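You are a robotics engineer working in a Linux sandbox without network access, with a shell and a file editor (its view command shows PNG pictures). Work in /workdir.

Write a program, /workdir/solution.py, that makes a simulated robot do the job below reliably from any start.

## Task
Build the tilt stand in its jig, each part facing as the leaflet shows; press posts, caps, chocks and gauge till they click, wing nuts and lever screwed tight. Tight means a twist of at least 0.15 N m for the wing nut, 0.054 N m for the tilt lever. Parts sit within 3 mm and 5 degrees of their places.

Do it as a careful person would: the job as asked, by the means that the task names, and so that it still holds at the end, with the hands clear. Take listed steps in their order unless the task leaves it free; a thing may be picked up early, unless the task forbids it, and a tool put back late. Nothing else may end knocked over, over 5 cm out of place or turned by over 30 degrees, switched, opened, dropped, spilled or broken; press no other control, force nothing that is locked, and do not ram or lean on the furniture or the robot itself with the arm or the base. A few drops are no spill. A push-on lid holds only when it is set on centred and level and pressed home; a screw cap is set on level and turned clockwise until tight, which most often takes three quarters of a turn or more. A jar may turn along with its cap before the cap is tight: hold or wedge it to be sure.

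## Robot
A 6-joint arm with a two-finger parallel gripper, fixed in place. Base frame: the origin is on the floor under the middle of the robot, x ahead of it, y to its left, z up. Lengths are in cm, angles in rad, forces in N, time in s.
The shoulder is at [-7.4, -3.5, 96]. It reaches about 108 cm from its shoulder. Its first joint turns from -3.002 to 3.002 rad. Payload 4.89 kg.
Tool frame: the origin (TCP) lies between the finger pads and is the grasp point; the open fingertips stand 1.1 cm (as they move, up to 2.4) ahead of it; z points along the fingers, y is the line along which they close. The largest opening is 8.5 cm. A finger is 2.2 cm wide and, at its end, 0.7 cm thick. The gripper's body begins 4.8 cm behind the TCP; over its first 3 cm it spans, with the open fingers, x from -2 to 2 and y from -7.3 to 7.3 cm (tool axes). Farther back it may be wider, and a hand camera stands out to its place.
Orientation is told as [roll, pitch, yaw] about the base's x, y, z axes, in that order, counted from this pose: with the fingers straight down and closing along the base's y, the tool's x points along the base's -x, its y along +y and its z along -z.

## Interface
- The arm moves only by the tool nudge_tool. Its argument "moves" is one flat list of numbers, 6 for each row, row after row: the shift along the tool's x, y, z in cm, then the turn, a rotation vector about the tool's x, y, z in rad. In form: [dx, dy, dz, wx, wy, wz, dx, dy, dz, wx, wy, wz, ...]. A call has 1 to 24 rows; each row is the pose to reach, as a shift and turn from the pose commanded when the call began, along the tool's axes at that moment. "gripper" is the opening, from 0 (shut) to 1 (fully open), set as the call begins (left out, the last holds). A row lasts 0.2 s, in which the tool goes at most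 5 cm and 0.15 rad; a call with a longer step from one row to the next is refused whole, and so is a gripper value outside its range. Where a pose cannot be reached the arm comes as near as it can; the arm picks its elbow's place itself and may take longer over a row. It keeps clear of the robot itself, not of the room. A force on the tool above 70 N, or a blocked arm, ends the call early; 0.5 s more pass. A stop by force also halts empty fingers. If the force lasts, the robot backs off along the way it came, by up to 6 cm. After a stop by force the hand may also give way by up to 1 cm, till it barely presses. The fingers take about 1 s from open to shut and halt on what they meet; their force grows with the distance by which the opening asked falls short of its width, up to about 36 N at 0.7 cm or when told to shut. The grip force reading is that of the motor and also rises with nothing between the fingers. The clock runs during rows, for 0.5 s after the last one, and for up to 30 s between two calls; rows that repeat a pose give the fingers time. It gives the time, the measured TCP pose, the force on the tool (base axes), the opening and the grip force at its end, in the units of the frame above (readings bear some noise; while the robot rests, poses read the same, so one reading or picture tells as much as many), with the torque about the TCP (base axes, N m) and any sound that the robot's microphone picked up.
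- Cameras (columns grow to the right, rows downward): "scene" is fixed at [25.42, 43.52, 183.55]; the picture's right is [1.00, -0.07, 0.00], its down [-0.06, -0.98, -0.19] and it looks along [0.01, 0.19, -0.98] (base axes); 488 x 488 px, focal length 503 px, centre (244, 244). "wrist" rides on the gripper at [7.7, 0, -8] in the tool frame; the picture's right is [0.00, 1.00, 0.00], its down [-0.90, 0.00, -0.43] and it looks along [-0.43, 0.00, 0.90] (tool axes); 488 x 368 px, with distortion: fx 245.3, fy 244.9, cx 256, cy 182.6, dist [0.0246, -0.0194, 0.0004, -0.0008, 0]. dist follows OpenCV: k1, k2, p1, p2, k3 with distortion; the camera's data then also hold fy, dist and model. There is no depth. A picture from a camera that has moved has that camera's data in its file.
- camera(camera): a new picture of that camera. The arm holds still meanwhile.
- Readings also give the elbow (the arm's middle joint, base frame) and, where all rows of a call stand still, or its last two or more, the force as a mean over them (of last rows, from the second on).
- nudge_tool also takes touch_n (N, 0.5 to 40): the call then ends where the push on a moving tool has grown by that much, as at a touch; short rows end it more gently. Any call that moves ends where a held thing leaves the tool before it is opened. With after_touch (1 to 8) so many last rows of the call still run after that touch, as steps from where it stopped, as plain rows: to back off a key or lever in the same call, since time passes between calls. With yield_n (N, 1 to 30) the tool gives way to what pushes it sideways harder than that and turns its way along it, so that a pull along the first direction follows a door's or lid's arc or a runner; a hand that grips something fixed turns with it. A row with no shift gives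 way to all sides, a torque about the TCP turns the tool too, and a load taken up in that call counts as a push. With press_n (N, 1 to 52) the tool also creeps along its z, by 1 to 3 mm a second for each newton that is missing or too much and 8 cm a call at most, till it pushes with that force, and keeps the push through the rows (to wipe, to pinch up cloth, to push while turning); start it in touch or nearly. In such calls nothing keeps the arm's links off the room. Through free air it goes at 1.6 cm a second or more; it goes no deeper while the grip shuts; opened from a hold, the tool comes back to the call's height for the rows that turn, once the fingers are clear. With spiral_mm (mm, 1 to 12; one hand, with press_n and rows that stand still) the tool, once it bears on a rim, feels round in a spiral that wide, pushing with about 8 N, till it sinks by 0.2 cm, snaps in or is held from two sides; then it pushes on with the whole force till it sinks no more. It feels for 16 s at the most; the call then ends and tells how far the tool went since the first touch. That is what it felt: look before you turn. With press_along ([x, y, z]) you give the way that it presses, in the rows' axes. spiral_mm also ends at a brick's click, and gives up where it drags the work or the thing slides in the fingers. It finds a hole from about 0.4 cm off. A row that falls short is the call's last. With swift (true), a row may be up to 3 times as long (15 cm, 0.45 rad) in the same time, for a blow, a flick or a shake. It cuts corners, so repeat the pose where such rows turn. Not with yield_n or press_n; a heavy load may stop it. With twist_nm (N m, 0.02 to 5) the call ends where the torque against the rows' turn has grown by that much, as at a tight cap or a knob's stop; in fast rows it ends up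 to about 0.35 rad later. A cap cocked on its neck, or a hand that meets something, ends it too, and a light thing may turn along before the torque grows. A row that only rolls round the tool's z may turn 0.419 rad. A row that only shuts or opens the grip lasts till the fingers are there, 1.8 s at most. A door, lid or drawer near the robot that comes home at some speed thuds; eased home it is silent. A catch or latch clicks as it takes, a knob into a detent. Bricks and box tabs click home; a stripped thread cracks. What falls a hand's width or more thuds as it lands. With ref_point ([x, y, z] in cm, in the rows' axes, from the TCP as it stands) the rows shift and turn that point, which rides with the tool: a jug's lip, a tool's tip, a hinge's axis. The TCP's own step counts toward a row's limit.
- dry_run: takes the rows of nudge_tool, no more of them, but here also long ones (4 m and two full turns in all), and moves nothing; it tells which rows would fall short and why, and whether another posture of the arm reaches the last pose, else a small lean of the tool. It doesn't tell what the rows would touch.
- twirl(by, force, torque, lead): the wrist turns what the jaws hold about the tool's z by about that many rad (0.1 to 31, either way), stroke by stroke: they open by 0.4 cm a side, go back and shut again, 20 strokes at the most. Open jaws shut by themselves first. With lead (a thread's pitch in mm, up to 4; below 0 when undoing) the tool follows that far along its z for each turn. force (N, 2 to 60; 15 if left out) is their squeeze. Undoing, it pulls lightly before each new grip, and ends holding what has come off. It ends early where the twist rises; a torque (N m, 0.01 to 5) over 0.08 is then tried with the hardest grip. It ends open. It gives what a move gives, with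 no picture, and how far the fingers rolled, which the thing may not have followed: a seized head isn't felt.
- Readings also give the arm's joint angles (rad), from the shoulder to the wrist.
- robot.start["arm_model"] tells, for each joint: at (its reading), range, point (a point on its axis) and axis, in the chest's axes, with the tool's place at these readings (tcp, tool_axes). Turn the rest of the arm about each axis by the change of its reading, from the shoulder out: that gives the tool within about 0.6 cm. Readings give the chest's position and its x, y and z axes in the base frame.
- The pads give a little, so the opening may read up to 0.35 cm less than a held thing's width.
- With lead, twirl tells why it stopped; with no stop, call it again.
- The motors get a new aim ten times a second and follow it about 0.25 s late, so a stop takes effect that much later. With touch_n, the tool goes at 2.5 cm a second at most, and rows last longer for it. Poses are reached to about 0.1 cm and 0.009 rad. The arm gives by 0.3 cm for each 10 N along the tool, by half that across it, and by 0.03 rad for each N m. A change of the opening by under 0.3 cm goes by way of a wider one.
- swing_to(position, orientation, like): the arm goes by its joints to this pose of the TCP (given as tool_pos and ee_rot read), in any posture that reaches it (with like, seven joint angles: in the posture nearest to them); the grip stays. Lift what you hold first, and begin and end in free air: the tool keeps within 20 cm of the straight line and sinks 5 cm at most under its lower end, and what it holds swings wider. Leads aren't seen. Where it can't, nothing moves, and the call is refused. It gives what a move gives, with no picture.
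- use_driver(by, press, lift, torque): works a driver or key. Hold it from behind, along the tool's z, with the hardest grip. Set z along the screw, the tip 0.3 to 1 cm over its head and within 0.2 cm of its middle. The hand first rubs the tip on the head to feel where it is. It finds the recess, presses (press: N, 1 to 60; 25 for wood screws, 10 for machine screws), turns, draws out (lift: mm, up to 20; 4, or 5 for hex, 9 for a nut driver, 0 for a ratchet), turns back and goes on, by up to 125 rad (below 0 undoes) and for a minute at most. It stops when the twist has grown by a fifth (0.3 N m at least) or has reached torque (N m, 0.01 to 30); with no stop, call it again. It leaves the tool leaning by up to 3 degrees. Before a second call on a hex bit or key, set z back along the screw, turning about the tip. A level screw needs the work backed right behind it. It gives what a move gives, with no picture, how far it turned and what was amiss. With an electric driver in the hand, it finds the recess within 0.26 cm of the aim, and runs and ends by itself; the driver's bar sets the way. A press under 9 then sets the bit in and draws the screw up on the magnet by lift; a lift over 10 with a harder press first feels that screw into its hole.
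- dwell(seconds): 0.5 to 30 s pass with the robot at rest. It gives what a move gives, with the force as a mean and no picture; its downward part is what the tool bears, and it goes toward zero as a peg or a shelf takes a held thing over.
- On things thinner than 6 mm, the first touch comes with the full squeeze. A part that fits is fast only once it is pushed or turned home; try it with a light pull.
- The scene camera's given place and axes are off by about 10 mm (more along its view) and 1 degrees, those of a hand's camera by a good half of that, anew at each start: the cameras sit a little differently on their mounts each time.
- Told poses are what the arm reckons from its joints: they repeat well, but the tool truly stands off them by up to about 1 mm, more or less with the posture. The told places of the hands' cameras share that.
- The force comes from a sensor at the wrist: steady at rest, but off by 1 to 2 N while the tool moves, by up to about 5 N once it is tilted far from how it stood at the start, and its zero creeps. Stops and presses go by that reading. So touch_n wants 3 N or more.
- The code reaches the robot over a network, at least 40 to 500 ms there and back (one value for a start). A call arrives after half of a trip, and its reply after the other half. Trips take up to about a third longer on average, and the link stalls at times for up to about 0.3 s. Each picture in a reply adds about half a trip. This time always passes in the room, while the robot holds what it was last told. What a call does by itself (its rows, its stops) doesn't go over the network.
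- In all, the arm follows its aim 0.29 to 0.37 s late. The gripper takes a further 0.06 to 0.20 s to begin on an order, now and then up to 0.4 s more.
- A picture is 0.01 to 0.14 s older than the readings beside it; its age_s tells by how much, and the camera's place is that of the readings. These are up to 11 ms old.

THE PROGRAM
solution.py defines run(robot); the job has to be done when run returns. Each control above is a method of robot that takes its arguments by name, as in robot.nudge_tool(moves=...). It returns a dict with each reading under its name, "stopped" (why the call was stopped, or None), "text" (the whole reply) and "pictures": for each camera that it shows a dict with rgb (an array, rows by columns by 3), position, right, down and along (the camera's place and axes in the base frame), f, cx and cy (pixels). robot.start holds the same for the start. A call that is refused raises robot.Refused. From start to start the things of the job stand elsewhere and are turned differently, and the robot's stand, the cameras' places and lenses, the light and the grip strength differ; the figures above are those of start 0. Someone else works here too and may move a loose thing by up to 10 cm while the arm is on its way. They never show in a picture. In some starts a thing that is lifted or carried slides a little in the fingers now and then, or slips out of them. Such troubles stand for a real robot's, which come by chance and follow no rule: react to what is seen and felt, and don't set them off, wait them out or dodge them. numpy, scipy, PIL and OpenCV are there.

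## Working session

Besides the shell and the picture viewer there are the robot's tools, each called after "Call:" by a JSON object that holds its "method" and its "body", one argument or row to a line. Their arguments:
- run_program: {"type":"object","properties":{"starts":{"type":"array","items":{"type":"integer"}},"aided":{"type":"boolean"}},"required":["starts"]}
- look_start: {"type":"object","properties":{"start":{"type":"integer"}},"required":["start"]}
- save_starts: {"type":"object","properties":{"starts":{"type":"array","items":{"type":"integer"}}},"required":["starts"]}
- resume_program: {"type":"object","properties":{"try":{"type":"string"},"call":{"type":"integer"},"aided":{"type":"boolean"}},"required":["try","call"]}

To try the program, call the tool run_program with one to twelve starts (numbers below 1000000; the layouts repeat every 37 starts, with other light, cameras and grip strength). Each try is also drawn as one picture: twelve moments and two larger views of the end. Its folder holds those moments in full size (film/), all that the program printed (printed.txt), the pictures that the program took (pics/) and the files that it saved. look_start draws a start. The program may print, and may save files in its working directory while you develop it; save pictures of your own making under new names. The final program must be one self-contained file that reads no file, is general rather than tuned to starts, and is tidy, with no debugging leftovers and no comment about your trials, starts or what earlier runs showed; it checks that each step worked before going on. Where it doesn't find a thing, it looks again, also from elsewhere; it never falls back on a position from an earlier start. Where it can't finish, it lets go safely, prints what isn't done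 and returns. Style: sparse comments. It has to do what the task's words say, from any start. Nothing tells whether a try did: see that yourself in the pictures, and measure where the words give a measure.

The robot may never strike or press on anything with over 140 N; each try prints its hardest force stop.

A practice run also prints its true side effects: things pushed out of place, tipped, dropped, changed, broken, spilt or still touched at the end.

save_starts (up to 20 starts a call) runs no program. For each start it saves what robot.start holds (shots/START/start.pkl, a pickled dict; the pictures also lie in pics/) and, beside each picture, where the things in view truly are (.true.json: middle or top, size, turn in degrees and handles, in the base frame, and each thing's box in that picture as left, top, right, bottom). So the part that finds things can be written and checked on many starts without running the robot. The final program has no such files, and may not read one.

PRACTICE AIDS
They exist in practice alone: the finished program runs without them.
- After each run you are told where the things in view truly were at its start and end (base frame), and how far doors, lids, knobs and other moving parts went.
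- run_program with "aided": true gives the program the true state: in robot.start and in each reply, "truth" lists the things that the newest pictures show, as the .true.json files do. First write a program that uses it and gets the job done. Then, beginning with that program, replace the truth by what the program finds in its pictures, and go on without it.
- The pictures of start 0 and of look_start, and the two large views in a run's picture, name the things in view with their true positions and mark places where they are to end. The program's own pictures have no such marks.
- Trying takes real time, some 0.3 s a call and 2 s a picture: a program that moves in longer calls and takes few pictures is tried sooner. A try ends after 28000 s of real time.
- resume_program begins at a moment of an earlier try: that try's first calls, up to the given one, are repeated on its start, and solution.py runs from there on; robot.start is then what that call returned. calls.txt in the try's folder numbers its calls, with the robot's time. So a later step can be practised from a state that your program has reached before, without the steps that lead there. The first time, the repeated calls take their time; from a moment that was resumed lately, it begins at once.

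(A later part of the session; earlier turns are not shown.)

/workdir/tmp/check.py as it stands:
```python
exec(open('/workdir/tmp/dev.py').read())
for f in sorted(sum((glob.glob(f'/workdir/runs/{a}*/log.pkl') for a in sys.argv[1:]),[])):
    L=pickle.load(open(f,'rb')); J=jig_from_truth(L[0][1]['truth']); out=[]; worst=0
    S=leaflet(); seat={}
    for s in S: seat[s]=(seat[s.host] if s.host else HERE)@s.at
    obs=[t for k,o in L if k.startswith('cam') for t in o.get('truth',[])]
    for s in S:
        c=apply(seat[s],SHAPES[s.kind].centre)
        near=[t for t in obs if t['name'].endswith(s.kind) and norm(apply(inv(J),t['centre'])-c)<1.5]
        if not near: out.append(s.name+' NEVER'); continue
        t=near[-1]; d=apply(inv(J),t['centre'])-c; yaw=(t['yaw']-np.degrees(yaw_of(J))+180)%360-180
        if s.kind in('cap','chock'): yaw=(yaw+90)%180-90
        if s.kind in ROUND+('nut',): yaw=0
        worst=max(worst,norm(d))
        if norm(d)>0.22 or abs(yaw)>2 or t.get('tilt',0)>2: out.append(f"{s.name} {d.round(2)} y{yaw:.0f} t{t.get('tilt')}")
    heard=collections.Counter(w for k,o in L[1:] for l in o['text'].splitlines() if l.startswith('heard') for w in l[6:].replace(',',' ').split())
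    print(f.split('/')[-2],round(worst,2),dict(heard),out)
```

Call:
{"method": "run_program", "body": {
  "starts": [25,27,28,30,33,35,36,84,82,40,55,51],
  "aided": true
}}

```text
start 25: the program ran to its end; ended at 950 s after 558 calls; force stops 0; side effects: none; picture: runs/021_start25/film.png
truly, at the start (base frame, cm): bearing upright middle [67.6, 47.4, 78.9], turned -160.0 degrees; thick washer middle [35.1, 44.8, 76.8], turned -45.0 degrees; bearing upright middle [37.7, 63.0, 77.1], turned 137.0 degrees; thick washer middle [39.5, 49.1, 76.8], turned -45.0 degrees; tilt platform middle [81.8, 24.8, 78.0], turned -45.0 degrees; wing nut middle [60.3, 52.0, 76.7], turned -159.0 degrees; rest post middle [65.4, 15.9, 78.5], turned -45.0 degrees; wing nut middle [42.1, 59.1, 76.7], turned -117.0 degrees; rest post middle [68.9, 12.4, 78.5], turned -45.0 degrees; bearing cap middle [56.4, 65.9, 74.7], turned 25.0 degrees; wheel chock middle [37.5, 38.0, 76.6], turned 47.0 degrees; bearing cap middle [44.3, 32.6, 76.5], turned 145.0 degrees; wheel chock middle [47.2, 41.2, 76.6], turned -176.0 degrees; angle gauge middle [25.3, 51.2, 75.5], turned -138.0 degrees; tilt lever middle [48.4, 28.1, 79.2], turned -22.0 degrees; stand base middle [60.5, 33.6, 77.3], turned -45.0 degrees
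truly, at the end (base frame, cm): bearing upright middle [55.4, 41.0, 79.8], turned -45.0 degrees; bearing upright middle [67.8, 28.5, 79.8], turned -45.0 degrees; thick washer middle [57.9, 43.5, 77.6], turned 113.0 degrees; tilt platform middle [59.9, 31.9, 82.5], turned -45.0 degrees; wing nut middle [57.9, 43.5, 78.7], turned 156.0 degrees; wing nut middle [70.3, 31.0, 78.7], turned 140.0 degrees; bearing cap middle [66.7, 27.4, 83.0], turned -44.0 degrees; wheel chock middle [62.8, 28.4, 83.5], turned 134.0 degrees; bearing cap middle [54.2, 39.8, 83.0], turned -45.0 degrees; wheel chock middle [55.3, 36.0, 83.5], turned -45.0 degrees; angle gauge middle [55.3, 28.5, 84.1], turned -45.0 degrees; tilt lever middle [68.0, 26.0, 85.8], turned -23.0 degrees; stand base middle [60.4, 33.6, 77.3], turned -45.0 degrees; blue project board middle [62.2, 35.4, 75.8], turned -45.0 degrees; tilt stand leaflet middle [85.5, 52.2, 87.3], turned -42.0 degrees
The tilt stand is built.
cpu 53 real 1652

start 27: the program ran to its end; ended at 1003 s after 600 calls; force stops 0; side effects: none; picture: runs/021_start27/film.png
truly, at the start (base frame, cm): bearing upright middle [48.7, 48.8, 78.9], turned 51.0 degrees; thick washer middle [42.2, 30.6, 76.8], turned -45.0 degrees; bearing upright middle [69.6, 40.4, 78.9], turned -143.0 degrees; thick washer middle [46.6, 35.0, 76.8], turned -45.0 degrees; tilt platform middle [88.9, 10.7, 78.0], turned -45.0 degrees; wing nut middle [43.0, 21.5, 74.9], turned 2.0 degrees; rest post middle [72.5, 1.8, 78.5], turned -45.0 degrees; wing nut middle [46.6, 43.8, 76.7], turned -106.0 degrees; rest post middle [76.0, -1.8, 78.5], turned -45.0 degrees; bearing cap middle [58.3, 48.6, 76.5], turned -67.0 degrees; wheel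 chock middle [78.6, 25.2, 76.6], turned 150.0 degrees; bearing cap middle [52.6, 12.6, 74.7], turned -92.0 degrees; wheel chock middle [36.8, 42.4, 74.8], turned 166.0 degrees; angle gauge middle [56.0, 44.1, 77.3], turned 133.0 degrees; tilt lever middle [58.7, 10.5, 79.2], turned -78.0 degrees; stand base middle [67.5, 19.4, 77.3], turned -45.0 degrees
truly, at the end (base frame, cm): bearing upright middle [74.9, 14.3, 79.8], turned -45.0 degrees; thick washer middle [77.4, 16.9, 77.6], turned -100.0 degrees; bearing upright middle [62.4, 26.8, 79.8], turned -45.0 degrees; thick washer middle [64.9, 29.3, 77.6], turned -152.0 degrees; tilt platform middle [66.9, 17.7, 82.5], turned -45.0 degrees; wing nut middle [77.4, 16.9, 78.7], turned -50.0 degrees; rest post middle [60.6, 19.0, 79.4], turned -65.0 degrees; wing nut middle [65.0, 29.3, 78.7], turned 142.0 degrees; bearing cap middle [61.3, 25.7, 83.0], turned -45.0 degrees; wheel chock middle [62.4, 21.8, 83.5], turned -45.0 degrees; bearing cap middle [73.7, 13.2, 83.0], turned 135.0 degrees; wheel chock middle [69.8, 14.3, 83.5], turned 134.0 degrees; angle gauge middle [62.4, 14.4, 84.1], turned -46.0 degrees; tilt lever middle [75.0, 11.8, 85.8], turned 88.0 degrees; stand base middle [67.5, 19.4, 77.3], turned -45.0 degrees; blue project board middle [69.3, 21.2, 75.8], turned -45.0 degrees
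The tilt stand is built.
cpu 52 real 1672

start 28: the program ran to its end; ended at 1064 s after 613 calls; force stops 0; side effects: none; picture: runs/021_start28/film.png
truly, at the start (base frame, cm): bearing upright middle [60.8, 16.4, 78.9], turned 74.0 degrees; thick washer middle [38.7, 41.2, 76.8], turned -45.0 degrees; bearing upright middle [27.1, 49.8, 77.1], turned -35.0 degrees; thick washer middle [43.1, 45.6, 76.8], turned -45.0 degrees; tilt platform middle [85.3, 21.3, 78.0], turned -45.0 degrees; wing nut middle [59.0, 46.8, 76.7], turned -145.0 degrees; rest post middle [68.9, 12.4, 78.5], turned -45.0 degrees; wing nut middle [50.1, 47.4, 76.7], turned -111.0 degrees; rest post middle [72.5, 8.8, 78.5], turned -45.0 degrees; bearing cap middle [49.7, 36.8, 76.5], turned 91.0 degrees; wheel chock middle [40.4, 58.2, 74.8], turned -151.0 degrees; bearing cap middle [64.5, 46.4, 76.5], turned -33.0 degrees; wheel chock middle [61.2, 66.2, 74.8], turned -136.0 degrees; angle gauge middle [44.1, 61.2, 75.5], turned -166.0 degrees; tilt lever middle [73.8, 18.5, 79.2], turned 137.0 degrees; stand base middle [64.0, 30.1, 77.3], turned -45.0 degrees
truly, at the end (base frame, cm): bearing upright middle [58.9, 37.4, 79.8], turned -45.0 degrees; thick washer middle [73.8, 27.5, 77.6], turned -139.0 degrees; bearing upright middle [71.3, 24.9, 79.8], turned -45.0 degrees; thick washer middle [61.4, 40.0, 77.6], turned -17.0 degrees; tilt platform middle [63.4, 28.3, 82.5], turned -45.0 degrees; wing nut middle [61.5, 39.9, 78.7], turned -43.0 degrees; wing nut middle [73.9, 27.4, 78.7], turned 139.0 degrees; bearing cap middle [57.8, 36.3, 83.0], turned 135.0 degrees; wheel chock middle [58.8, 32.4, 83.5], turned 135.0 degrees; bearing cap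 middle [70.2, 23.8, 83.0], turned 135.0 degrees; wheel chock middle [66.3, 24.8, 83.5], turned -45.0 degrees; angle gauge middle [58.9, 24.9, 84.1], turned -45.0 degrees; tilt lever middle [71.5, 22.4, 85.8], turned 156.0 degrees; stand base middle [64.0, 30.0, 77.3], turned -45.0 degrees; blue project board middle [65.7, 31.8, 75.8], turned -45.0 degrees; tilt stand leaflet middle [86.9, 52.8, 87.3], turned -53.0 degrees
The tilt stand is built.
cpu 53 real 1830

start 30: the program ran to its end; ended at 1129 s after 625 calls; force stops 0; side effects: none; picture: runs/021_start30/film.png
truly, at the start (base frame, cm): bearing upright middle [39.2, 48.2, 78.9], turned -111.0 degrees; thick washer middle [13.2, 51.5, 76.8], turned 0.0 degrees; bearing upright middle [7.4, 74.3, 78.9], turned 79.0 degrees; thick washer middle [13.2, 57.7, 76.8], turned 0.0 degrees; tilt platform middle [60.3, 70.4, 78.0], turned 0.0 degrees; wing nut middle [5.2, 60.5, 76.7], turned 118.0 degrees; rest post middle [55.0, 52.5, 78.5], turned 0.0 degrees; wing nut middle [10.0, 81.3, 75.1], turned -60.0 degrees; rest post middle [60.0, 52.5, 78.5], turned 0.0 degrees; bearing cap middle [12.8, 62.7, 76.5], turned 143.0 degrees; wheel chock middle [35.6, 77.4, 76.6], turned 89.0 degrees; bearing cap middle [24.9, 73.2, 76.5], turned -42.0 degrees; wheel chock middle [43.5, 75.0, 76.6], turned -59.0 degrees; angle gauge middle [23.8, 49.0, 77.3], turned -175.0 degrees; tilt lever middle [71.6, 49.7, 79.2], turned -18.0 degrees
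truly, at the end (base frame, cm): bearing upright middle [30.2, 63.0, 79.8], turned 0.0 degrees; thick washer middle [47.8, 66.7, 77.6], turned 55.0 degrees; bearing upright middle [47.8, 63.0, 79.8], turned 0.0 degrees; thick washer middle [30.2, 66.6, 77.6], turned -143.0 degrees; tilt platform middle [39.7, 59.8, 82.5], turned 0.0 degrees; wing nut middle [30.2, 66.6, 78.7], turned 5.0 degrees; wing nut middle [47.8, 66.6, 78.7], turned -6.0 degrees; bearing cap middle [47.8, 61.4, 83.0], turned 0.0 degrees; wheel chock middle [33.6, 59.4, 83.5], turned 180.0 degrees; bearing cap middle [30.2, 61.4, 83.0], turned 0.0 degrees; wheel chock middle [44.2, 59.4, 83.5], turned 180.0 degrees; angle gauge middle [38.9, 54.2, 84.1], turned 0.0 degrees; tilt lever middle [49.6, 61.4, 85.8], turned -99.0 degrees; stand base middle [39.0, 61.4, 77.3], turned 0.0 degrees; blue project board middle [39.0, 64.0, 75.8], turned 0.0 degrees; tilt stand leaflet middle [37.4, 92.4, 87.3], turned -4.0 degrees
310 t599 LOST post 0 [-4.552 -5.178 8.493]
317 t609 HUNT post 0 4
399 t742 LOST platform 0 [18.136 14.495 14.683]
The tilt stand is built.
cpu 60 real 1952

start 33: the program ran to its end; ended at 1007 s after 557 calls; force stops 0; side effects: none; picture: runs/021_start33/film.png
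truly, at the start (base frame, cm): bearing upright middle [27.7, 47.8, 78.1], turned -126.0 degrees; thick washer middle [31.6, 34.2, 76.8], turned -45.0 degrees; bearing upright middle [46.7, 55.3, 78.9], turned 91.0 degrees; thick washer middle [36.0, 38.5, 76.8], turned -45.0 degrees; tilt platform middle [78.3, 14.2, 78.0], turned -45.0 degrees; wing nut middle [33.2, 28.9, 76.7], turned -7.0 degrees; rest post middle [61.9, 5.3, 78.5], turned -45.0 degrees; wing nut middle [36.1, 25.0, 76.7], turned -80.0 degrees; rest post middle [65.4, 1.8, 78.5], turned -45.0 degrees; bearing cap middle [45.0, 31.4, 76.5], turned -77.0 degrees; wheel chock middle [58.8, 36.8, 76.6], turned 141.0 degrees; bearing cap middle [66.0, 29.8, 76.5], turned 15.0 degrees; wheel chock middle [39.0, 19.5, 74.8], turned -152.0 degrees; angle gauge middle [22.1, 41.9, 75.0], turned -94.0 degrees; tilt lever middle [55.9, 8.2, 79.2], turned -110.0 degrees; stand base middle [56.9, 23.0, 77.3], turned -45.0 degrees
truly, at the end (base frame, cm): bearing upright middle [64.4, 17.9, 79.8], turned -45.0 degrees; thick washer middle [66.9, 20.5, 77.6], turned -83.0 degrees; bearing upright middle [51.9, 30.3, 79.8], turned -45.0 degrees; thick washer middle [54.4, 32.9, 77.6], turned -130.0 degrees; tilt platform middle [56.4, 21.3, 82.5], turned -45.0 degrees; wing nut middle [66.9, 20.5, 78.7], turned -44.0 degrees; wing nut middle [54.4, 32.9, 78.7], turned -29.0 degrees; bearing cap middle [50.7, 29.2, 83.0], turned 135.0 degrees; wheel chock middle [51.8, 25.4, 83.5], turned 135.0 degrees; bearing cap middle [63.2, 16.8, 83.0], turned -45.0 degrees; wheel chock middle [59.3, 17.8, 83.5], turned -45.0 degrees; angle gauge middle [51.9, 17.9, 84.1], turned -45.0 degrees; tilt lever middle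 [64.5, 15.4, 85.8], turned -100.0 degrees; stand base middle [57.0, 23.0, 77.3], turned -45.0 degrees; blue project board middle [58.7, 24.7, 75.8], turned -45.0 degrees; tilt stand leaflet middle [85.8, 40.4, 87.3], turned -37.0 degrees
The tilt stand is built.
cpu 49 real 1659

start 35: the program ran to its end; ended at 1040 s after 583 calls; force stops 0; side effects: none; picture: runs/021_start35/film.png
truly, at the start (base frame, cm): bearing upright middle [13.5, 51.6, 78.9], turned 0.0 degrees; thick washer middle [3.2, 46.5, 76.8], turned 0.0 degrees; bearing upright middle [-10.0, 53.3, 78.0], turned 95.0 degrees; thick washer middle [3.2, 52.7, 76.8], turned 0.0 degrees; tilt platform middle [50.3, 65.4, 78.0], turned 0.0 degrees; wing nut middle [4.6, 55.7, 76.7], turned 7.0 degrees; rest post middle [45.0, 47.5, 78.5], turned 0.0 degrees; wing nut middle [-6.1, 58.6, 74.9], turned 83.0 degrees; rest post middle [50.0, 47.5, 78.5], turned 0.0 degrees; bearing cap middle [18.4, 71.7, 76.5], turned -11.0 degrees; wheel chock middle [23.1, 71.5, 76.6], turned -166.0 degrees; bearing cap middle [-2.5, 71.0, 76.5], turned 120.0 degrees; wheel chock middle [19.0, 41.2, 74.8], turned 64.0 degrees; angle gauge middle [4.9, 78.2, 75.5], turned 70.0 degrees; tilt lever middle [47.8, 40.5, 77.4], turned 0.0 degrees; stand base middle [29.0, 56.5, 77.3], turned 0.0 degrees
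truly, at the end (base frame, cm): bearing upright middle [20.2, 58.1, 79.8], turned 0.0 degrees; thick washer middle [37.9, 61.7, 77.6], turned 32.0 degrees; bearing upright middle [37.8, 58.1, 79.8], turned 0.0 degrees; thick washer middle [20.2, 61.7, 77.6], turned 50.0 degrees; tilt platform middle [29.8, 54.9, 82.5], turned 0.0 degrees; wing nut middle [20.2, 61.7, 78.7], turned 15.0 degrees; wing nut middle [37.8, 61.7, 78.7], turned -176.0 degrees; bearing cap middle [20.2, 56.5, 83.0], turned -180.0 degrees; wheel chock middle [23.7, 54.5, 83.5], turned 180.0 degrees; bearing cap middle [37.8, 56.5, 83.0], turned 179.0 degrees; wheel chock middle [34.3, 54.5, 83.5], turned 0.0 degrees; angle gauge middle [29.0, 49.3, 84.1], turned 0.0 degrees; tilt lever middle [39.7, 56.5, 85.8], turned 45.0 degrees; stand base middle [29.0, 56.5, 77.3], turned 0.0 degrees; blue project board middle [29.0, 59.0, 75.8], turned 0.0 degrees; tilt stand leaflet middle [39.4, 89.3, 87.3], turned 3.0 degrees
The tilt stand is built.
cpu 55 real 1635

start 36: the program ran to its end; ended at 1314 s after 738 calls; force stops 0; side effects: none; picture: runs/021_start36/film.png
truly, at the start (base frame, cm): bearing upright middle [30.8, 44.3, 77.1], turned 112.0 degrees; thick washer middle [35.1, 30.6, 76.8], turned -45.0 degrees; bearing upright middle [52.7, 53.4, 78.9], turned -1.0 degrees; thick washer middle [39.5, 35.0, 76.8], turned -45.0 degrees; tilt platform middle [81.8, 10.7, 78.0], turned -45.0 degrees; wing nut middle [52.5, 32.8, 76.7], turned -47.0 degrees; rest post middle [65.4, 1.8, 78.5], turned -45.0 degrees; wing nut middle [66.0, 38.8, 76.7], turned -53.0 degrees; rest post middle [68.9, -1.8, 78.5], turned -45.0 degrees; bearing cap middle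 [42.6, 46.2, 76.5], turned 126.0 degrees; wheel chock middle [70.1, 34.4, 76.6], turned 56.0 degrees; bearing cap middle [38.4, 20.9, 75.8], turned 164.0 degrees; wheel chock middle [26.5, 37.8, 74.8], turned -51.0 degrees; angle gauge middle [68.7, 27.4, 77.3], turned -79.0 degrees; tilt lever middle [69.8, 3.2, 79.2], turned -70.0 degrees; stand base middle [60.5, 19.4, 77.3], turned -45.0 degrees
truly, at the end (base frame, cm): bearing upright middle [67.8, 14.3, 79.8], turned -45.0 degrees; thick washer middle [70.4, 16.9, 77.6], turned -153.0 degrees; bearing upright middle [55.3, 26.7, 79.8], turned -45.0 degrees; thick washer middle [57.9, 29.3, 77.6], turned -77.0 degrees; tilt platform middle [59.9, 17.7, 82.5], turned -45.0 degrees; wing nut middle [57.9, 29.3, 78.7], turned -34.0 degrees; wing nut middle [70.4, 16.8, 78.7], turned 131.0 degrees; bearing cap middle [54.2, 25.6, 83.0], turned 135.0 degrees; wheel chock middle [55.3, 21.7, 83.5], turned 135.0 degrees; bearing cap middle [66.7, 13.2, 83.0], turned -45.0 degrees; wheel chock middle [62.8, 14.2, 83.5], turned -45.0 degrees; angle gauge middle [55.4, 14.3, 84.1], turned -45.0 degrees; tilt lever middle [68.0, 11.8, 85.8], turned -24.0 degrees; stand base middle [60.5, 19.4, 77.3], turned -45.0 degrees; blue project board middle [62.2, 21.2, 75.8], turned -45.0 degrees; tilt stand leaflet middle [84.6, 38.9, 87.3], turned -44.0 degrees
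280 t559 LOST post 0 [-4.481 -5.265 8.694]
299 t589 NO PLAN post [-4.51 -7.793 0.46]
311 t609 NO PLAN post [-3.986 -6.883 0.572]
323 t629 NO PLAN post [-4.002 -7.793 0.442]
335 t648 NO PLAN post [-3.951 -7.804 0.438]
347 t668 NO PLAN post [-3.915 -7.787 0.446]
359 t688 NO PLAN post [-3.903 -7.801 0.462]
371 t707 NO PLAN post [-3.824 -7.808 0.488]
383 t726 NO PLAN post [-3.765 -7.793 0.449]
423 t786 NO PLAN post [-3.757 -7.795 0.441]
435 t805 NO PLAN post [-3.726 -7.811 0.444]
The tilt stand is built.
cpu 82 real 2153

start 84: the program ran to its end; ended at 1164 s after 644 calls; force stops 0; side effects: none; picture: runs/021_start84/film.png
truly, at the start (base frame, cm): bearing upright middle [47.5, 42.4, 78.9], turned 17.0 degrees; thick washer middle [42.2, 51.8, 76.8], turned -45.0 degrees; bearing upright middle [52.1, 52.8, 78.9], turned 138.0 degrees; thick washer middle [46.6, 56.2, 76.8], turned -45.0 degrees; tilt platform middle [91.2, 26.9, 77.8], turned -126.0 degrees; wing nut middle [35.4, 52.7, 74.9], turned -37.0 degrees; rest post middle [72.5, 23.0, 78.5], turned -45.0 degrees; wing nut middle [61.6, 60.6, 76.7], turned -131.0 degrees; rest post middle [76.0, 19.4, 78.5], turned -45.0 degrees; bearing cap middle [55.4, 68.7, 76.5], turned 15.0 degrees; wheel chock middle [54.3, 75.0, 76.6], turned 103.0 degrees; bearing cap middle [77.7, 49.1, 76.5], turned -126.0 degrees; wheel chock middle [35.1, 62.0, 74.8], turned -111.0 degrees; angle gauge middle [57.5, 34.3, 77.3], turned 59.0 degrees; tilt lever middle [77.4, 10.5, 77.4], turned -87.0 degrees
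truly, at the end (base frame, cm): bearing upright middle [74.9, 35.5, 79.8], turned -45.0 degrees; bearing upright middle [62.5, 48.0, 79.8], turned -45.0 degrees; thick washer middle [65.1, 50.6, 77.6], turned -127.0 degrees; tilt platform middle [66.9, 39.0, 82.5], turned -46.0 degrees; wing nut middle [77.4, 38.1, 78.7], turned -55.0 degrees; wing nut middle [65.0, 50.6, 78.7], turned 155.0 degrees; bearing cap middle [73.7, 34.4, 83.0], turned 135.0 degrees; wheel chock middle [62.4, 43.0, 83.5], turned -46.0 degrees; bearing cap middle [61.3, 46.9, 83.0], turned -46.0 degrees; wheel chock middle [69.8, 35.5, 83.5], turned 135.0 degrees; angle gauge middle [62.4, 35.6, 84.1], turned -46.0 degrees; tilt lever middle [75.0, 33.0, 85.8], turned -137.0 degrees; stand base middle [67.5, 40.7, 77.3], turned -45.0 degrees; blue project board middle [69.3, 42.4, 75.8], turned -45.0 degrees; tilt stand leaflet middle [92.7, 63.8, 87.3], turned -56.0 degrees
The tilt stand is built.
cpu 57 real 1897

start 82: the program ran to its end; ended at 988 s after 570 calls; force stops 0; side effects: none; picture: runs/021_start82/film.png
truly, at the start (base frame, cm): bearing upright middle [36.5, 43.6, 77.1], turned 82.0 degrees; thick washer middle [45.8, 34.2, 76.8], turned -45.0 degrees; bearing upright middle [57.5, 43.9, 78.9], turned -34.0 degrees; thick washer middle [50.1, 38.5, 76.8], turned -45.0 degrees; tilt platform middle [92.4, 14.2, 78.0], turned -45.0 degrees; wing nut middle [51.5, 46.7, 76.7], turned 160.0 degrees; rest post middle [76.0, 5.3, 78.5], turned -45.0 degrees; wing nut middle [49.7, 51.1, 74.9], turned -117.0 degrees; rest post middle [79.5, 1.8, 78.5], turned -45.0 degrees; bearing cap middle [65.8, 54.1, 76.5], turned -56.0 degrees; wheel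 chock middle [45.7, 25.6, 74.8], turned -133.0 degrees; bearing cap middle [61.7, 16.5, 76.5], turned 27.0 degrees; wheel chock middle [58.9, 54.4, 76.6], turned 179.0 degrees; angle gauge middle [77.2, 39.9, 77.3], turned 156.0 degrees; tilt lever middle [93.3, -4.2, 77.4], turned 59.0 degrees; stand base middle [71.1, 23.0, 77.3], turned -45.0 degrees
truly, at the end (base frame, cm): bearing upright middle [78.4, 17.9, 79.8], turned -45.0 degrees; thick washer middle [81.0, 20.4, 77.6], turned 7.0 degrees; bearing upright middle [66.0, 30.4, 79.8], turned -46.0 degrees; thick washer middle [68.6, 32.9, 77.6], turned 7.0 degrees; tilt platform middle [70.4, 21.3, 82.5], turned -45.0 degrees; wing nut middle [68.6, 32.9, 78.7], turned -37.0 degrees; wing nut middle [80.9, 20.4, 78.7], turned -52.0 degrees; bearing cap middle [77.3, 16.7, 83.0], turned 135.0 degrees; wheel chock middle [73.3, 17.9, 83.5], turned 135.0 degrees; bearing cap middle [64.9, 29.2, 83.0], turned -45.0 degrees; wheel chock middle [65.9, 25.4, 83.5], turned 135.0 degrees; angle gauge middle [65.9, 18.0, 84.1], turned -45.0 degrees; tilt lever middle [78.5, 15.4, 85.8], turned 139.0 degrees; stand base middle [71.0, 23.0, 77.3], turned -45.0 degrees; blue project board middle [72.8, 24.7, 75.8], turned -45.0 degrees; tilt stand leaflet middle [92.9, 48.9, 87.3], turned -48.0 degrees
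The tilt stand is built.
cpu 58 real 1614

start 40: the program ran to its end; ended at 1057 s after 594 calls; force stops 0; side effects: none; picture: runs/021_start40/film.png
truly, at the start (base frame, cm): bearing upright middle [56.6, 30.5, 78.9], turned -45.0 degrees; thick washer middle [45.8, 34.2, 76.8], turned -45.0 degrees; bearing upright middle [47.8, 29.6, 78.9], turned 156.0 degrees; thick washer middle [50.1, 38.5, 76.8], turned -45.0 degrees; tilt platform middle [92.4, 14.2, 78.0], turned -45.0 degrees; wing nut middle [69.2, 40.3, 76.7], turned -30.0 degrees; rest post middle [76.0, 5.3, 78.5], turned -45.0 degrees; wing nut middle [35.9, 35.5, 74.9], turned -169.0 degrees; rest post middle [79.5, 1.8, 78.5], turned -45.0 degrees; bearing cap middle [61.7, 42.2, 76.5], turned -64.0 degrees; wheel chock middle [84.4, 29.8, 76.6], turned 139.0 degrees; bearing cap middle [59.8, 15.3, 76.5], turned -67.0 degrees; wheel chock middle [36.5, 42.4, 74.8], turned -102.0 degrees; angle gauge middle [56.9, 56.8, 77.3], turned 27.0 degrees; tilt lever middle [81.5, 7.9, 79.2], turned 130.0 degrees
truly, at the end (base frame, cm): bearing upright middle [66.0, 30.3, 79.8], turned -45.0 degrees; thick washer middle [80.9, 20.4, 77.6], turned -59.0 degrees; bearing upright middle [78.4, 17.9, 79.8], turned -45.0 degrees; thick washer middle [68.5, 32.9, 77.6], turned 129.0 degrees; tilt platform middle [70.4, 21.3, 82.5], turned -45.0 degrees; wing nut middle [68.5, 32.9, 78.7], turned -40.0 degrees; wing nut middle [80.9, 20.4, 78.7], turned -50.0 degrees; bearing cap middle [64.8, 29.2, 83.0], turned -45.0 degrees; wheel chock middle [73.3, 17.8, 83.5], turned -45.0 degrees; bearing cap middle [77.3, 16.7, 83.0], turned -45.0 degrees; wheel chock middle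 [65.9, 25.4, 83.5], turned -45.0 degrees; angle gauge middle [65.9, 17.9, 84.1], turned -45.0 degrees; tilt lever middle [78.5, 15.4, 85.8], turned 147.0 degrees; stand base middle [71.0, 23.0, 77.3], turned -45.0 degrees; blue project board middle [72.8, 24.7, 75.8], turned -45.0 degrees; tilt stand leaflet middle [94.2, 45.9, 87.3], turned -46.0 degrees
431 t774 LOST chock 0 [-4.472 -0.416 14.604]
The tilt stand is built.
cpu 51 real 1740

start 55: the program ran to its end; ended at 1116 s after 585 calls; force stops 0; side effects: none; picture: runs/021_start55/film.png
truly, at the start (base frame, cm): bearing upright middle [0.9, 71.1, 78.9], turned 74.0 degrees; thick washer middle [8.2, 61.5, 76.8], turned 0.0 degrees; bearing upright middle [45.8, 58.1, 78.9], turned -91.0 degrees; thick washer middle [8.2, 67.7, 76.8], turned 0.0 degrees; tilt platform middle [55.3, 80.4, 78.0], turned 0.0 degrees; wing nut middle [-5.7, 63.2, 74.9], turned 106.0 degrees; rest post middle [50.0, 62.5, 78.5], turned 0.0 degrees; wing nut middle [0.6, 82.3, 76.7], turned 35.0 degrees; rest post middle [55.0, 62.5, 78.5], turned 0.0 degrees; bearing cap middle [14.5, 86.7, 76.5], turned 167.0 degrees; wheel chock middle [47.0, 69.6, 76.6], turned -7.0 degrees; bearing cap middle [22.2, 86.2, 76.5], turned -4.0 degrees; wheel chock middle [14.8, 72.7, 76.6], turned 79.0 degrees; angle gauge middle [30.5, 87.5, 77.3], turned 160.0 degrees; tilt lever middle [71.5, 64.5, 75.0], turned -98.0 degrees
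truly, at the end (base frame, cm): bearing upright middle [25.1, 73.1, 79.8], turned 0.0 degrees; thick washer middle [42.8, 76.8, 77.6], turned -7.0 degrees; bearing upright middle [42.8, 73.1, 79.8], turned 0.0 degrees; thick washer middle [25.1, 76.8, 77.6], turned -127.0 degrees; tilt platform middle [34.7, 69.9, 82.5], turned 0.0 degrees; wing nut middle [42.8, 76.7, 78.7], turned -175.0 degrees; wing nut middle [25.2, 76.8, 78.7], turned 15.0 degrees; bearing cap middle [25.1, 71.5, 83.0], turned -180.0 degrees; wheel chock middle [39.2, 69.5, 83.5], turned 180.0 degrees; bearing cap middle [42.8, 71.5, 83.0], turned 1.0 degrees; wheel chock middle [28.6, 69.6, 83.5], turned 0.0 degrees; angle gauge middle [33.8, 64.4, 84.1], turned 0.0 degrees; tilt lever middle [44.6, 71.5, 85.8], turned -167.0 degrees; stand base middle [34.0, 71.5, 77.3], turned 0.0 degrees; blue project board middle [34.0, 74.0, 75.8], turned 0.0 degrees; tilt stand leaflet middle [36.3, 103.9, 87.3], turned 2.0 degrees
The tilt stand is built.
cpu 47 real 1898

start 51: the program ran to its end; ended at 990 s after 570 calls; force stops 0; side effects: none; picture: runs/021_start51/film.png
truly, at the start (base frame, cm): bearing upright middle [14.2, 88.1, 78.9], turned 6.0 degrees; thick washer middle [13.2, 61.5, 76.8], turned 0.0 degrees; bearing upright middle [6.3, 75.1, 78.9], turned 77.0 degrees; thick washer middle [13.2, 67.7, 76.8], turned 0.0 degrees; tilt platform middle [60.3, 80.4, 78.0], turned 0.0 degrees; wing nut middle [2.5, 81.1, 74.9], turned 26.0 degrees; rest post middle [55.0, 62.5, 78.5], turned 0.0 degrees; wing nut middle [30.4, 56.4, 74.9], turned -10.0 degrees; rest post middle [60.0, 62.5, 78.5], turned 0.0 degrees; bearing cap middle [26.6, 56.7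, 75.7], turned -177.0 degrees; wheel chock middle [24.6, 78.2, 76.6], turned 106.0 degrees; bearing cap middle [15.8, 80.6, 76.5], turned -112.0 degrees; wheel chock middle [30.6, 84.5, 76.6], turned 20.0 degrees; angle gauge middle [0.5, 60.6, 75.5], turned 64.0 degrees; tilt lever middle [45.4, 86.2, 79.2], turned -88.0 degrees
truly, at the end (base frame, cm): bearing upright middle [30.2, 73.1, 79.8], turned 0.0 degrees; thick washer middle [47.8, 76.7, 77.6], turned 87.0 degrees; bearing upright middle [47.8, 73.1, 79.8], turned 0.0 degrees; thick washer middle [30.2, 76.8, 77.6], turned -100.0 degrees; tilt platform middle [39.8, 69.9, 82.5], turned 0.0 degrees; wing nut middle [47.8, 76.7, 78.7], turned -1.0 degrees; wing nut middle [30.2, 76.7, 78.7], turned -171.0 degrees; bearing cap middle [47.8, 71.5, 83.0], turned 1.0 degrees; wheel chock middle [33.7, 69.5, 83.5], turned 0.0 degrees; bearing cap middle [30.2, 71.5, 83.0], turned -180.0 degrees; wheel chock middle [44.3, 69.5, 83.5], turned 0.0 degrees; angle gauge middle [39.0, 64.3, 84.1], turned 0.0 degrees; tilt lever middle [49.7, 71.5, 85.8], turned 112.0 degrees; stand base middle [39.0, 71.5, 77.3], turned 0.0 degrees; blue project board middle [39.0, 74.0, 75.8], turned 0.0 degrees; tilt stand leaflet middle [40.6, 104.9, 87.3], turned 7.0 degrees
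The tilt stand is built.
cpu 50 real 1664
```

```bash
cd /workdir && python3 tmp/check.py 021; wc -l src/*; ls runs | tail -15
```

```text
021_start25 0.19 {'snap': 7} []
021_start27 0.14 {'snap': 7} []
021_start28 0.16 {'snap': 7} []
021_start30 0.16 {'snap': 7} []
021_start33 0.15 {'snap': 7} []
021_start35 0.11 {'snap': 7} []
021_start36 0.12 {'snap': 7} []
021_start40 0.13 {'snap': 7, 'thud': 1} []
021_start51 0.11 {'snap': 7} []
021_start55 0.23 {'snap': 7} ['gauge [-0.2   0.1   0.07] y0 t0']
021_start82 0.17 {'snap': 7} []
021_start84 0.16 {'snap': 7} []
   209 src/a_geom.py
   107 src/b_parts.py
   143 src/c_view.py
   149 src/d_arm.py
    75 src/e_jig.py
   293 src/f_fit.py
   186 src/g_bench.py
   299 src/h_plan.py
   156 src/i_eyes.py
   151 src/j_hands.py
   306 src/k_job.py
    48 src/x_dev.py
    19 src/y_data.py
     5 src/y_dev.py
    33 src/y_exp.py
    10 src/y_res.py
  2189 total
019_start6
019_start7
020_start3
021_start25
021_start27
021_start28
021_start30
021_start33
021_start35
021_start36
021_start40
021_start51
021_start55
021_start82
021_start84
```

```bash
cd /workdir && cat src/k_job.py
```

```text
# ---------------------------------------------------------------- the job

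class Slot:
    """Where a part belongs on its host. Coming down, it first meets the host entry above that place."""

    def __init__(self, name, kind, at, entry, joint, host=None):
        self.name, self.kind, self.at, self.entry, self.joint, self.host = name, kind, pose(at), entry, joint, host
        self.part = None

    @property
    def turns(self):
        count = 12 if self.kind in ROUND + ('nut',) else 2 if self.kind in ('cap', 'chock') else 1
        return [pose(R=rz(2 * PI * k / count)) for k in range(count)]


def leaflet():
    """The slots in the order of the leaflet's steps."""
    sides = (('left', -1), ('right', 1))
    uprights = [Slot(f'{side} upright', 'upright', (s * BEARING_X, 0, SOLE), 2.04, 'set') for side, s in sides]
    platform = Slot('platform', 'platform', (0, 0, AXLE), 1.1, 'set')
    return [*uprights,
            *(Slot(f'{side} washer', 'washer', (s * BEARING_X, STUD_Y, SOLE + FOOT), 1.28, 'drop') for side, s in sides),
            *(Slot(f'{side} wing nut', 'nut', (s * BEARING_X, STUD_Y, SOLE + FOOT + 0.3), 0.98, 'screw') for side, s in sides),
            *(Slot(f'{side} post', 'post', (s * POST_AT[0], POST_AT[1], BASE_TOP), 0.97, 'snap') for side, s in sides),
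            platform,
            *(Slot(f'{side} cap', 'cap', (0, 0, FORK), 0.6, 'snap', host) for (side, _), host in zip(sides, uprights)),
            *(Slot(f'{side} chock', 'chock', (s * 5.29, -2, DECK), 0.65, 'snap', platform) for side, s in sides),
            Slot('gauge', 'gauge', (0, -7.2, DECK), 0.68, 'snap', platform),
            Slot('lever', 'lever', (10.7, 0, 0.62), 1.1, 'screw', platform)]


# how far the hand may lean from the vertical as it fits a part
MOST_LEAN = dict(upright=0.3, washer=0.14, nut=0, post=0.3, platform=0.8, cap=0.4, chock=0.4, gauge=0.4, lever=0)
# the twist that the task asks for and the one aimed at, in N m, and the turn by which it is approached
TIGHT = {'nut': (0.15, 0.4, 0.08), 'lever': (0.054, 0.135, 0.045)}
PITCH, ROLL = 0.1, 2.95
# a washer is let go this far above its seat, where the fingertips still clear the foot
DROP = 0.55


class Shifted(Exception):
    """The stand is not where it was."""


class Job(Hands):
    def __init__(self, robot):
        super().__init__(robot)
        self.slots = leaflet()

    def host(self, slot):
        return (slot.host.part.shape, slot.host.part.T) if slot.host else (BASE, self.bench.base)

    def seat(self, slot):
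        return self.host(slot)[1] @ slot.at

    def on_stud(self, part, slot):
        """Whether a nut or lever stands on its stud already. Its thread may have caught, so it is not lifted."""
        x, y, z = (part.T - self.seat(slot))[:3, 3]
        return slot.joint == 'screw' and np.hypot(x, y) < 0.35 and z < slot.entry - 0.1 and tilt_of(part.T) < 0.2

    def set_aside(self, part):
        part.setbacks += 1
        hold = self.plan.for_righting(part)
        if hold and self.pick(hold):
            self.set_down()

    def make_room(self, slot):
        """Clears parts of other kinds off the base and the platform."""
        for part in self.bench.loose():
            while part.kind != slot.kind and part.setbacks < 3 and self.bench.in_the_way(part) and self.inspect(part):
                self.set_aside(part)

    def free(self, part):
        """Moves the nearest loose part away from one that the hand cannot get at."""
        apart = {p: gap(part.shape, part.T, [(p.shape, p.T)], 6) + p.setbacks for p in self.bench.loose()
                 if p is not part and p.kind not in ('platform', *HOMES)}
        nearest = min(apart, key=apart.get, default=None)
        if nearest and apart[nearest] < 6 and self.inspect(nearest):
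            self.set_aside(nearest)

    def choose_hold(self, part, slot):
        """The best hold on the part, and whether it goes straight to the slot or to a free spot first."""
        goals = [shifted(self.seat(slot), EZ * DROP * (slot.joint == 'drop')) @ turn for turn in slot.turns]
        direct = self.plan.for_fitting(part, goals, MOST_LEAN[slot.kind])
        if self.on_stud(part, slot) or direct and (direct.value > -1.2 - part.moves or part.kind in ('washer', 'platform')):
            return direct, True
        detour = self.plan.for_righting(part)
        if direct and (detour is None or direct.value > detour.value - 0.8):
            return direct, True
        return detour, False

    def fetch(self, slot):
        """Gets a part for the slot into the hand, setting it upright first if need be."""
        bench, seat = self.bench, self.seat(slot)[:3, 3]
        for attempt in range(12):
            if attempt == 0 or not bench.loose(slot.kind):
                self.hunt(slot.kind)
            part = min(bench.loose(slot.kind), key=lambda p: tilt_of(p.T) + p.setbacks + 0.01 * norm(p.centre - seat) - 10 * bench.in_the_way(p))
            if not self.inspect(part):
                continue
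            if self.on_stud(part, slot):
                part.T = level(part.T)
            hold, direct = self.choose_hold(part, slot)
            if hold: say('plan', direct, hold.width, hold.opening, hold.release, 'value', hold.value, 'slant', slant(part.T @ hold.G), slant(hold.goal @ hold.G), 'G', hold.G[:3, 3], 'to', hold.goal[:3, 3], tilt_of(hold.goal)) #dbg
            if hold is None:
                say('NO PLAN', part.kind, part.centre, level=0) #dbg
                part.setbacks += 1
                self.free(part)
            elif not self.pick(hold, 0 if self.on_stud(part, slot) else 2.5):
                part.setbacks += 1
            elif direct:
                return part
            else:
                part.moves += 1
                self.set_down()
        raise Stuck(f'no hold on a {slot.kind}')

    def line_up(self, slot):
        """The pose at which the held part is home, from one picture of it and its host."""
        view, (shape, T) = self.snap(), self.host(slot)
        self.feel(view)
        others = [thing for thing in self.bench.things() if thing[0] is not shape or thing[1] is not T]
        seen = refine(shape, T, [view], others, [0.1, 0.1, 0.03, 0.001, 0.001, 0.005], (4, 3, 2, 1.5))
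        found, due = evidence(shape, seen, [view], others)
        say('host', untwist(inv(T) @ seen), round(found), round(due)) #dbg
        if due > 60 and found < 0.35 * due:
            raise Shifted
        return seen @ inv(T) @ self.hold.goal

    def height(self, goal):
        return (self.arm.T @ inv(self.hold.G) - goal)[2, 3]

    def insert(self, slot):
        """Brings the held part onto its pins; tells whether it went on."""
        arm, hold = self.arm, self.hold
        entry = slot.entry - DROP * (slot.joint == 'drop')
        if slot.joint == 'screw':
            hold.goal = hold.goal @ pose(R=rz(arm.kin.roll(hold.goal @ hold.G) + ROLL))
        if not self.carry(shifted(hold.goal @ hold.G, EZ * (entry + 1.0))):
            return False
        # the platform's collars leave little play, and it would twist in the fingers if it felt its way
        for attempt, aside in enumerate((0.03, 0.1, -0.04, 0.03, 0.17, -0.11) if slot.kind == 'platform' else (0, 0, 0, 0)):
            goal, clicks = self.line_up(slot), arm.clicks
            tool = shifted(goal @ hold.G, EX * aside)
            if self.plan.room(shifted(tool, EZ * 0.2), hold.width, self.bench.things(), 0.1) < 0 or slot.joint == 'screw' and slant(tool) > 0.07:
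                say('no room', slant(tool), level=0) #dbg
                return False
            arm.settle(shifted(tool, EZ * (entry + 0.3)))
            arm.move(shifted(arm.aim, -EZ * (entry + 0.3 + 0.4 * (slot.joint != 'drop'))), step=0.12, touch_n=4)
            say('down', attempt, self.height(goal), entry, arm.force, (arm.T - tool)[:2, 3]) #dbg
            if not self.still_held():
                return False
            if attempt > 1 and self.height(goal) > entry - 0.25 and slot.kind != 'platform':
                arm.press(10, spiral_mm=2)
                say('spiral', self.height(goal), arm.force, (arm.T - tool)[:2, 3]) #dbg
            if slot.joint == 'snap':
                home = self.snap_in(slot, goal, clicks)
            elif slot.joint == 'screw':
                home = self.height(goal) < entry - 0.2 and self.screw_on(slot, goal)
            else:
                home = self.height(goal) < 0.25
            if home or not self.hold:
                return home
            # if it stands on the pins higher than it should, it hangs that much lower in the fingers
            hold.G = shifted(hold.G, EZ * max(0, self.height(goal) - entry))
            self.lift(entry + 0.6 - self.height(goal))
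            if not self.still_held():
                return False
        return False

    def snap_in(self, slot, goal, clicks):
        arm = self.arm
        for force in (12, 20, 28):
            if arm.clicks > clicks or force > 12 and self.height(goal) > slot.entry - 0.35:
                break
            arm.press(force)
            say('press', force, self.height(goal), arm.force, arm.clicks - clicks) #dbg
        return arm.clicks > clicks or self.holding() and self.height(goal) < 0.15 and self.feel(self.snap()) and self.height(goal) < 0.15

    def turned(self, start, angle, step=0.3, feed=0.0):
        return [start @ pose(EZ * feed * a / (2 * PI), rz(a)) for a in np.linspace(0, angle, int(np.ceil(abs(angle) / step)) + 1)[1:]]

    def regrip(self, back):
        """Opens, turns the hand back and shuts it again; gives the torque that is read with nothing held."""
        arm = self.arm
        lift, opening = (1.2, 2.4) if self.hold.part.kind == 'nut' else (0, self.hold.width + 0.8)
        up = arm.aim @ pose(-EZ * lift)
        rolls = self.turned(up, -back, 0.41)
        arm.rows([arm.aim, up] + rolls + [rolls[-1] @ pose(EZ * lift)] * 2, jaw=opening)
        idle = arm.torque[2]
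        arm.grip(0)
        return idle

    def screw_on(self, slot, goal):
        """Starts the thread under a light push, runs the part down stroke by stroke and tightens it in small steps."""
        arm, kin = self.arm, self.arm.kin
        least, aim, step = TIGHT[slot.kind]
        idle = [arm.torque[2]]
        free = arm.rows(self.turned(arm.aim, ROLL - kin.roll(arm.aim)), press_n=4, twist_nm=0.2)
        if not self.still_held():
            return False
        if not free and self.height(goal) > 0.3:
            say('cocked', arm.torque, level=0) #dbg
            arm.rows(self.turned(arm.aim, -ROLL - kin.roll(arm.aim)))
            return False
        say('started', self.height(goal), arm.force, arm.torque) #dbg
        for stroke in range(14):
            if kin.roll(arm.aim) > ROLL - 0.3:
                idle.append(self.regrip(2 * ROLL))
            if not self.still_held():
                return False
            free = arm.rows(self.turned(arm.aim, ROLL - kin.roll(arm.aim), feed=PITCH * (self.height(goal) > -0.25)), twist_nm=0.75 * least + 0.005)
            say('stroke', stroke, arm.stopped, kin.roll(arm.T), self.height(goal), arm.opening, arm.force, arm.torque) #dbg
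            twists = []
            while not free:
                if kin.roll(arm.aim) > ROLL - 0.1:
                    idle.append(self.regrip(PI))
                rolls = self.turned(arm.aim, step, 0.03)
                arm.rows(rolls + rolls[-1:])
                twists.append(arm.torque[2] - np.median(idle))
                if twists[-1] > aim or len(twists) > 15 and sorted(twists)[-3] > 1.4 * least:
                    say('tight', np.array(twists), np.array(idle)) #dbg
                    return True
                free = len(twists) > 6 and max(twists[-6:]) < 0.7 * least or len(twists) > 24
            if twists: say('not tight', np.array(twists), np.array(idle), level=0) #dbg
            if stroke == 8 and self.feel(self.snap()) and self.height(goal) > slot.entry - 0.5:
                return False
        self.let_go()
        raise Stuck(f'the {slot.name} does not come tight')

    def sits(self, slot, part):
        """Looks whether the part sits in its place, if need be from several sides."""
        part.T = T = pose(self.seat(slot)[:3, 3], rz(yaw_of(part.T)))
        others, views = self.bench.things(part), [self.snap()]
        for least in (0.55, 0.47):
            views += self.circle(part.centre, part.shape.radius) if least < 0.5 else []
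            seen = refine(part.shape, T, views, others, [0.08, 0.08, 0.1, 0.005, 0.005, 0.02])
            found, due = evidence(part.shape, seen, views, others)
            say('SITS', slot.name, untwist(inv(T) @ seen), round(found), round(due)) #dbg
            if found > least * due and due > 20 and norm((seen - T)[:3, 3]) < 0.28:
                part.T = seen
                return True
        say('DOES NOT SIT', slot.name, level=0) #dbg
        return False

    def fit(self, slot):
        self.bench.site = slot.kind, self.seat(slot)[:3, 3]
        for _ in range(10):
            self.make_room(slot)
            part = self.fetch(slot)
            clicks = self.arm.clicks
            try:
                home = self.screw_on(slot, self.hold.goal) if self.on_stud(part, slot) else self.insert(slot)
            except Shifted:
                say('SHIFTED', level=0) #dbg
                self.put_back()
                self.find_jig()
                continue
            if home:
                self.let_go()
                # what has clicked or come tight is fast, and pulling at it would lift the stand
                if self.sits(slot, part) or slot.joint == 'screw' or slot.joint == 'snap' and self.arm.clicks > clicks:
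                    slot.part, part.fitted = part, True
                    return
            elif self.hold:
                say('PUT BACK', slot.name, level=0) #dbg
                self.put_back()
                self.bench.review(self.circle(self.seat(slot)[:3, 3], 7))
            part.setbacks += 1
        raise Stuck(f'the {slot.name} does not go on')

    def audit(self):
        """The names of the parts that pictures from all round do not show in their places."""
        views, amiss = self.circle(EZ * 5, 10), []
        for slot in self.slots:
            part, others = slot.part, self.bench.things(slot.part)
            found, due = evidence(part.shape, refine(part.shape, part.T, views, others, FREE / 12, (3, 2, 1.5)), views, others)
            say('audit', slot.name, round(found), round(due)) #dbg
            amiss += [slot.name] * bool(due > 30 and found < 0.3 * due)
        return amiss

    def clear_off(self):
        try:
            if self.hold:
                self.put_back()
        except Stuck:
            self.arm.move(shifted(self.arm.T, -EZ * self.arm.T[2, 3]), step=0.3, touch_n=3)
            self.let_go()
        self.arm.move(self.plan.raised(self.arm.T, 28))

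    def run(self):
        try:
            self.find_jig()
            for slot in self.slots:
                self.fit(slot)
            amiss = self.audit()
            print('Not seen in place at the end: ' + ', '.join(amiss) if amiss else 'The tilt stand is built.')
        except (Stuck, self.arm.robot.Refused) as reason:
            print(f'Stopped: {reason}. Not done:', ', '.join(slot.name for slot in self.slots if slot.part is None))
        self.clear_off()


def run(robot):
    Job(robot).run()
```

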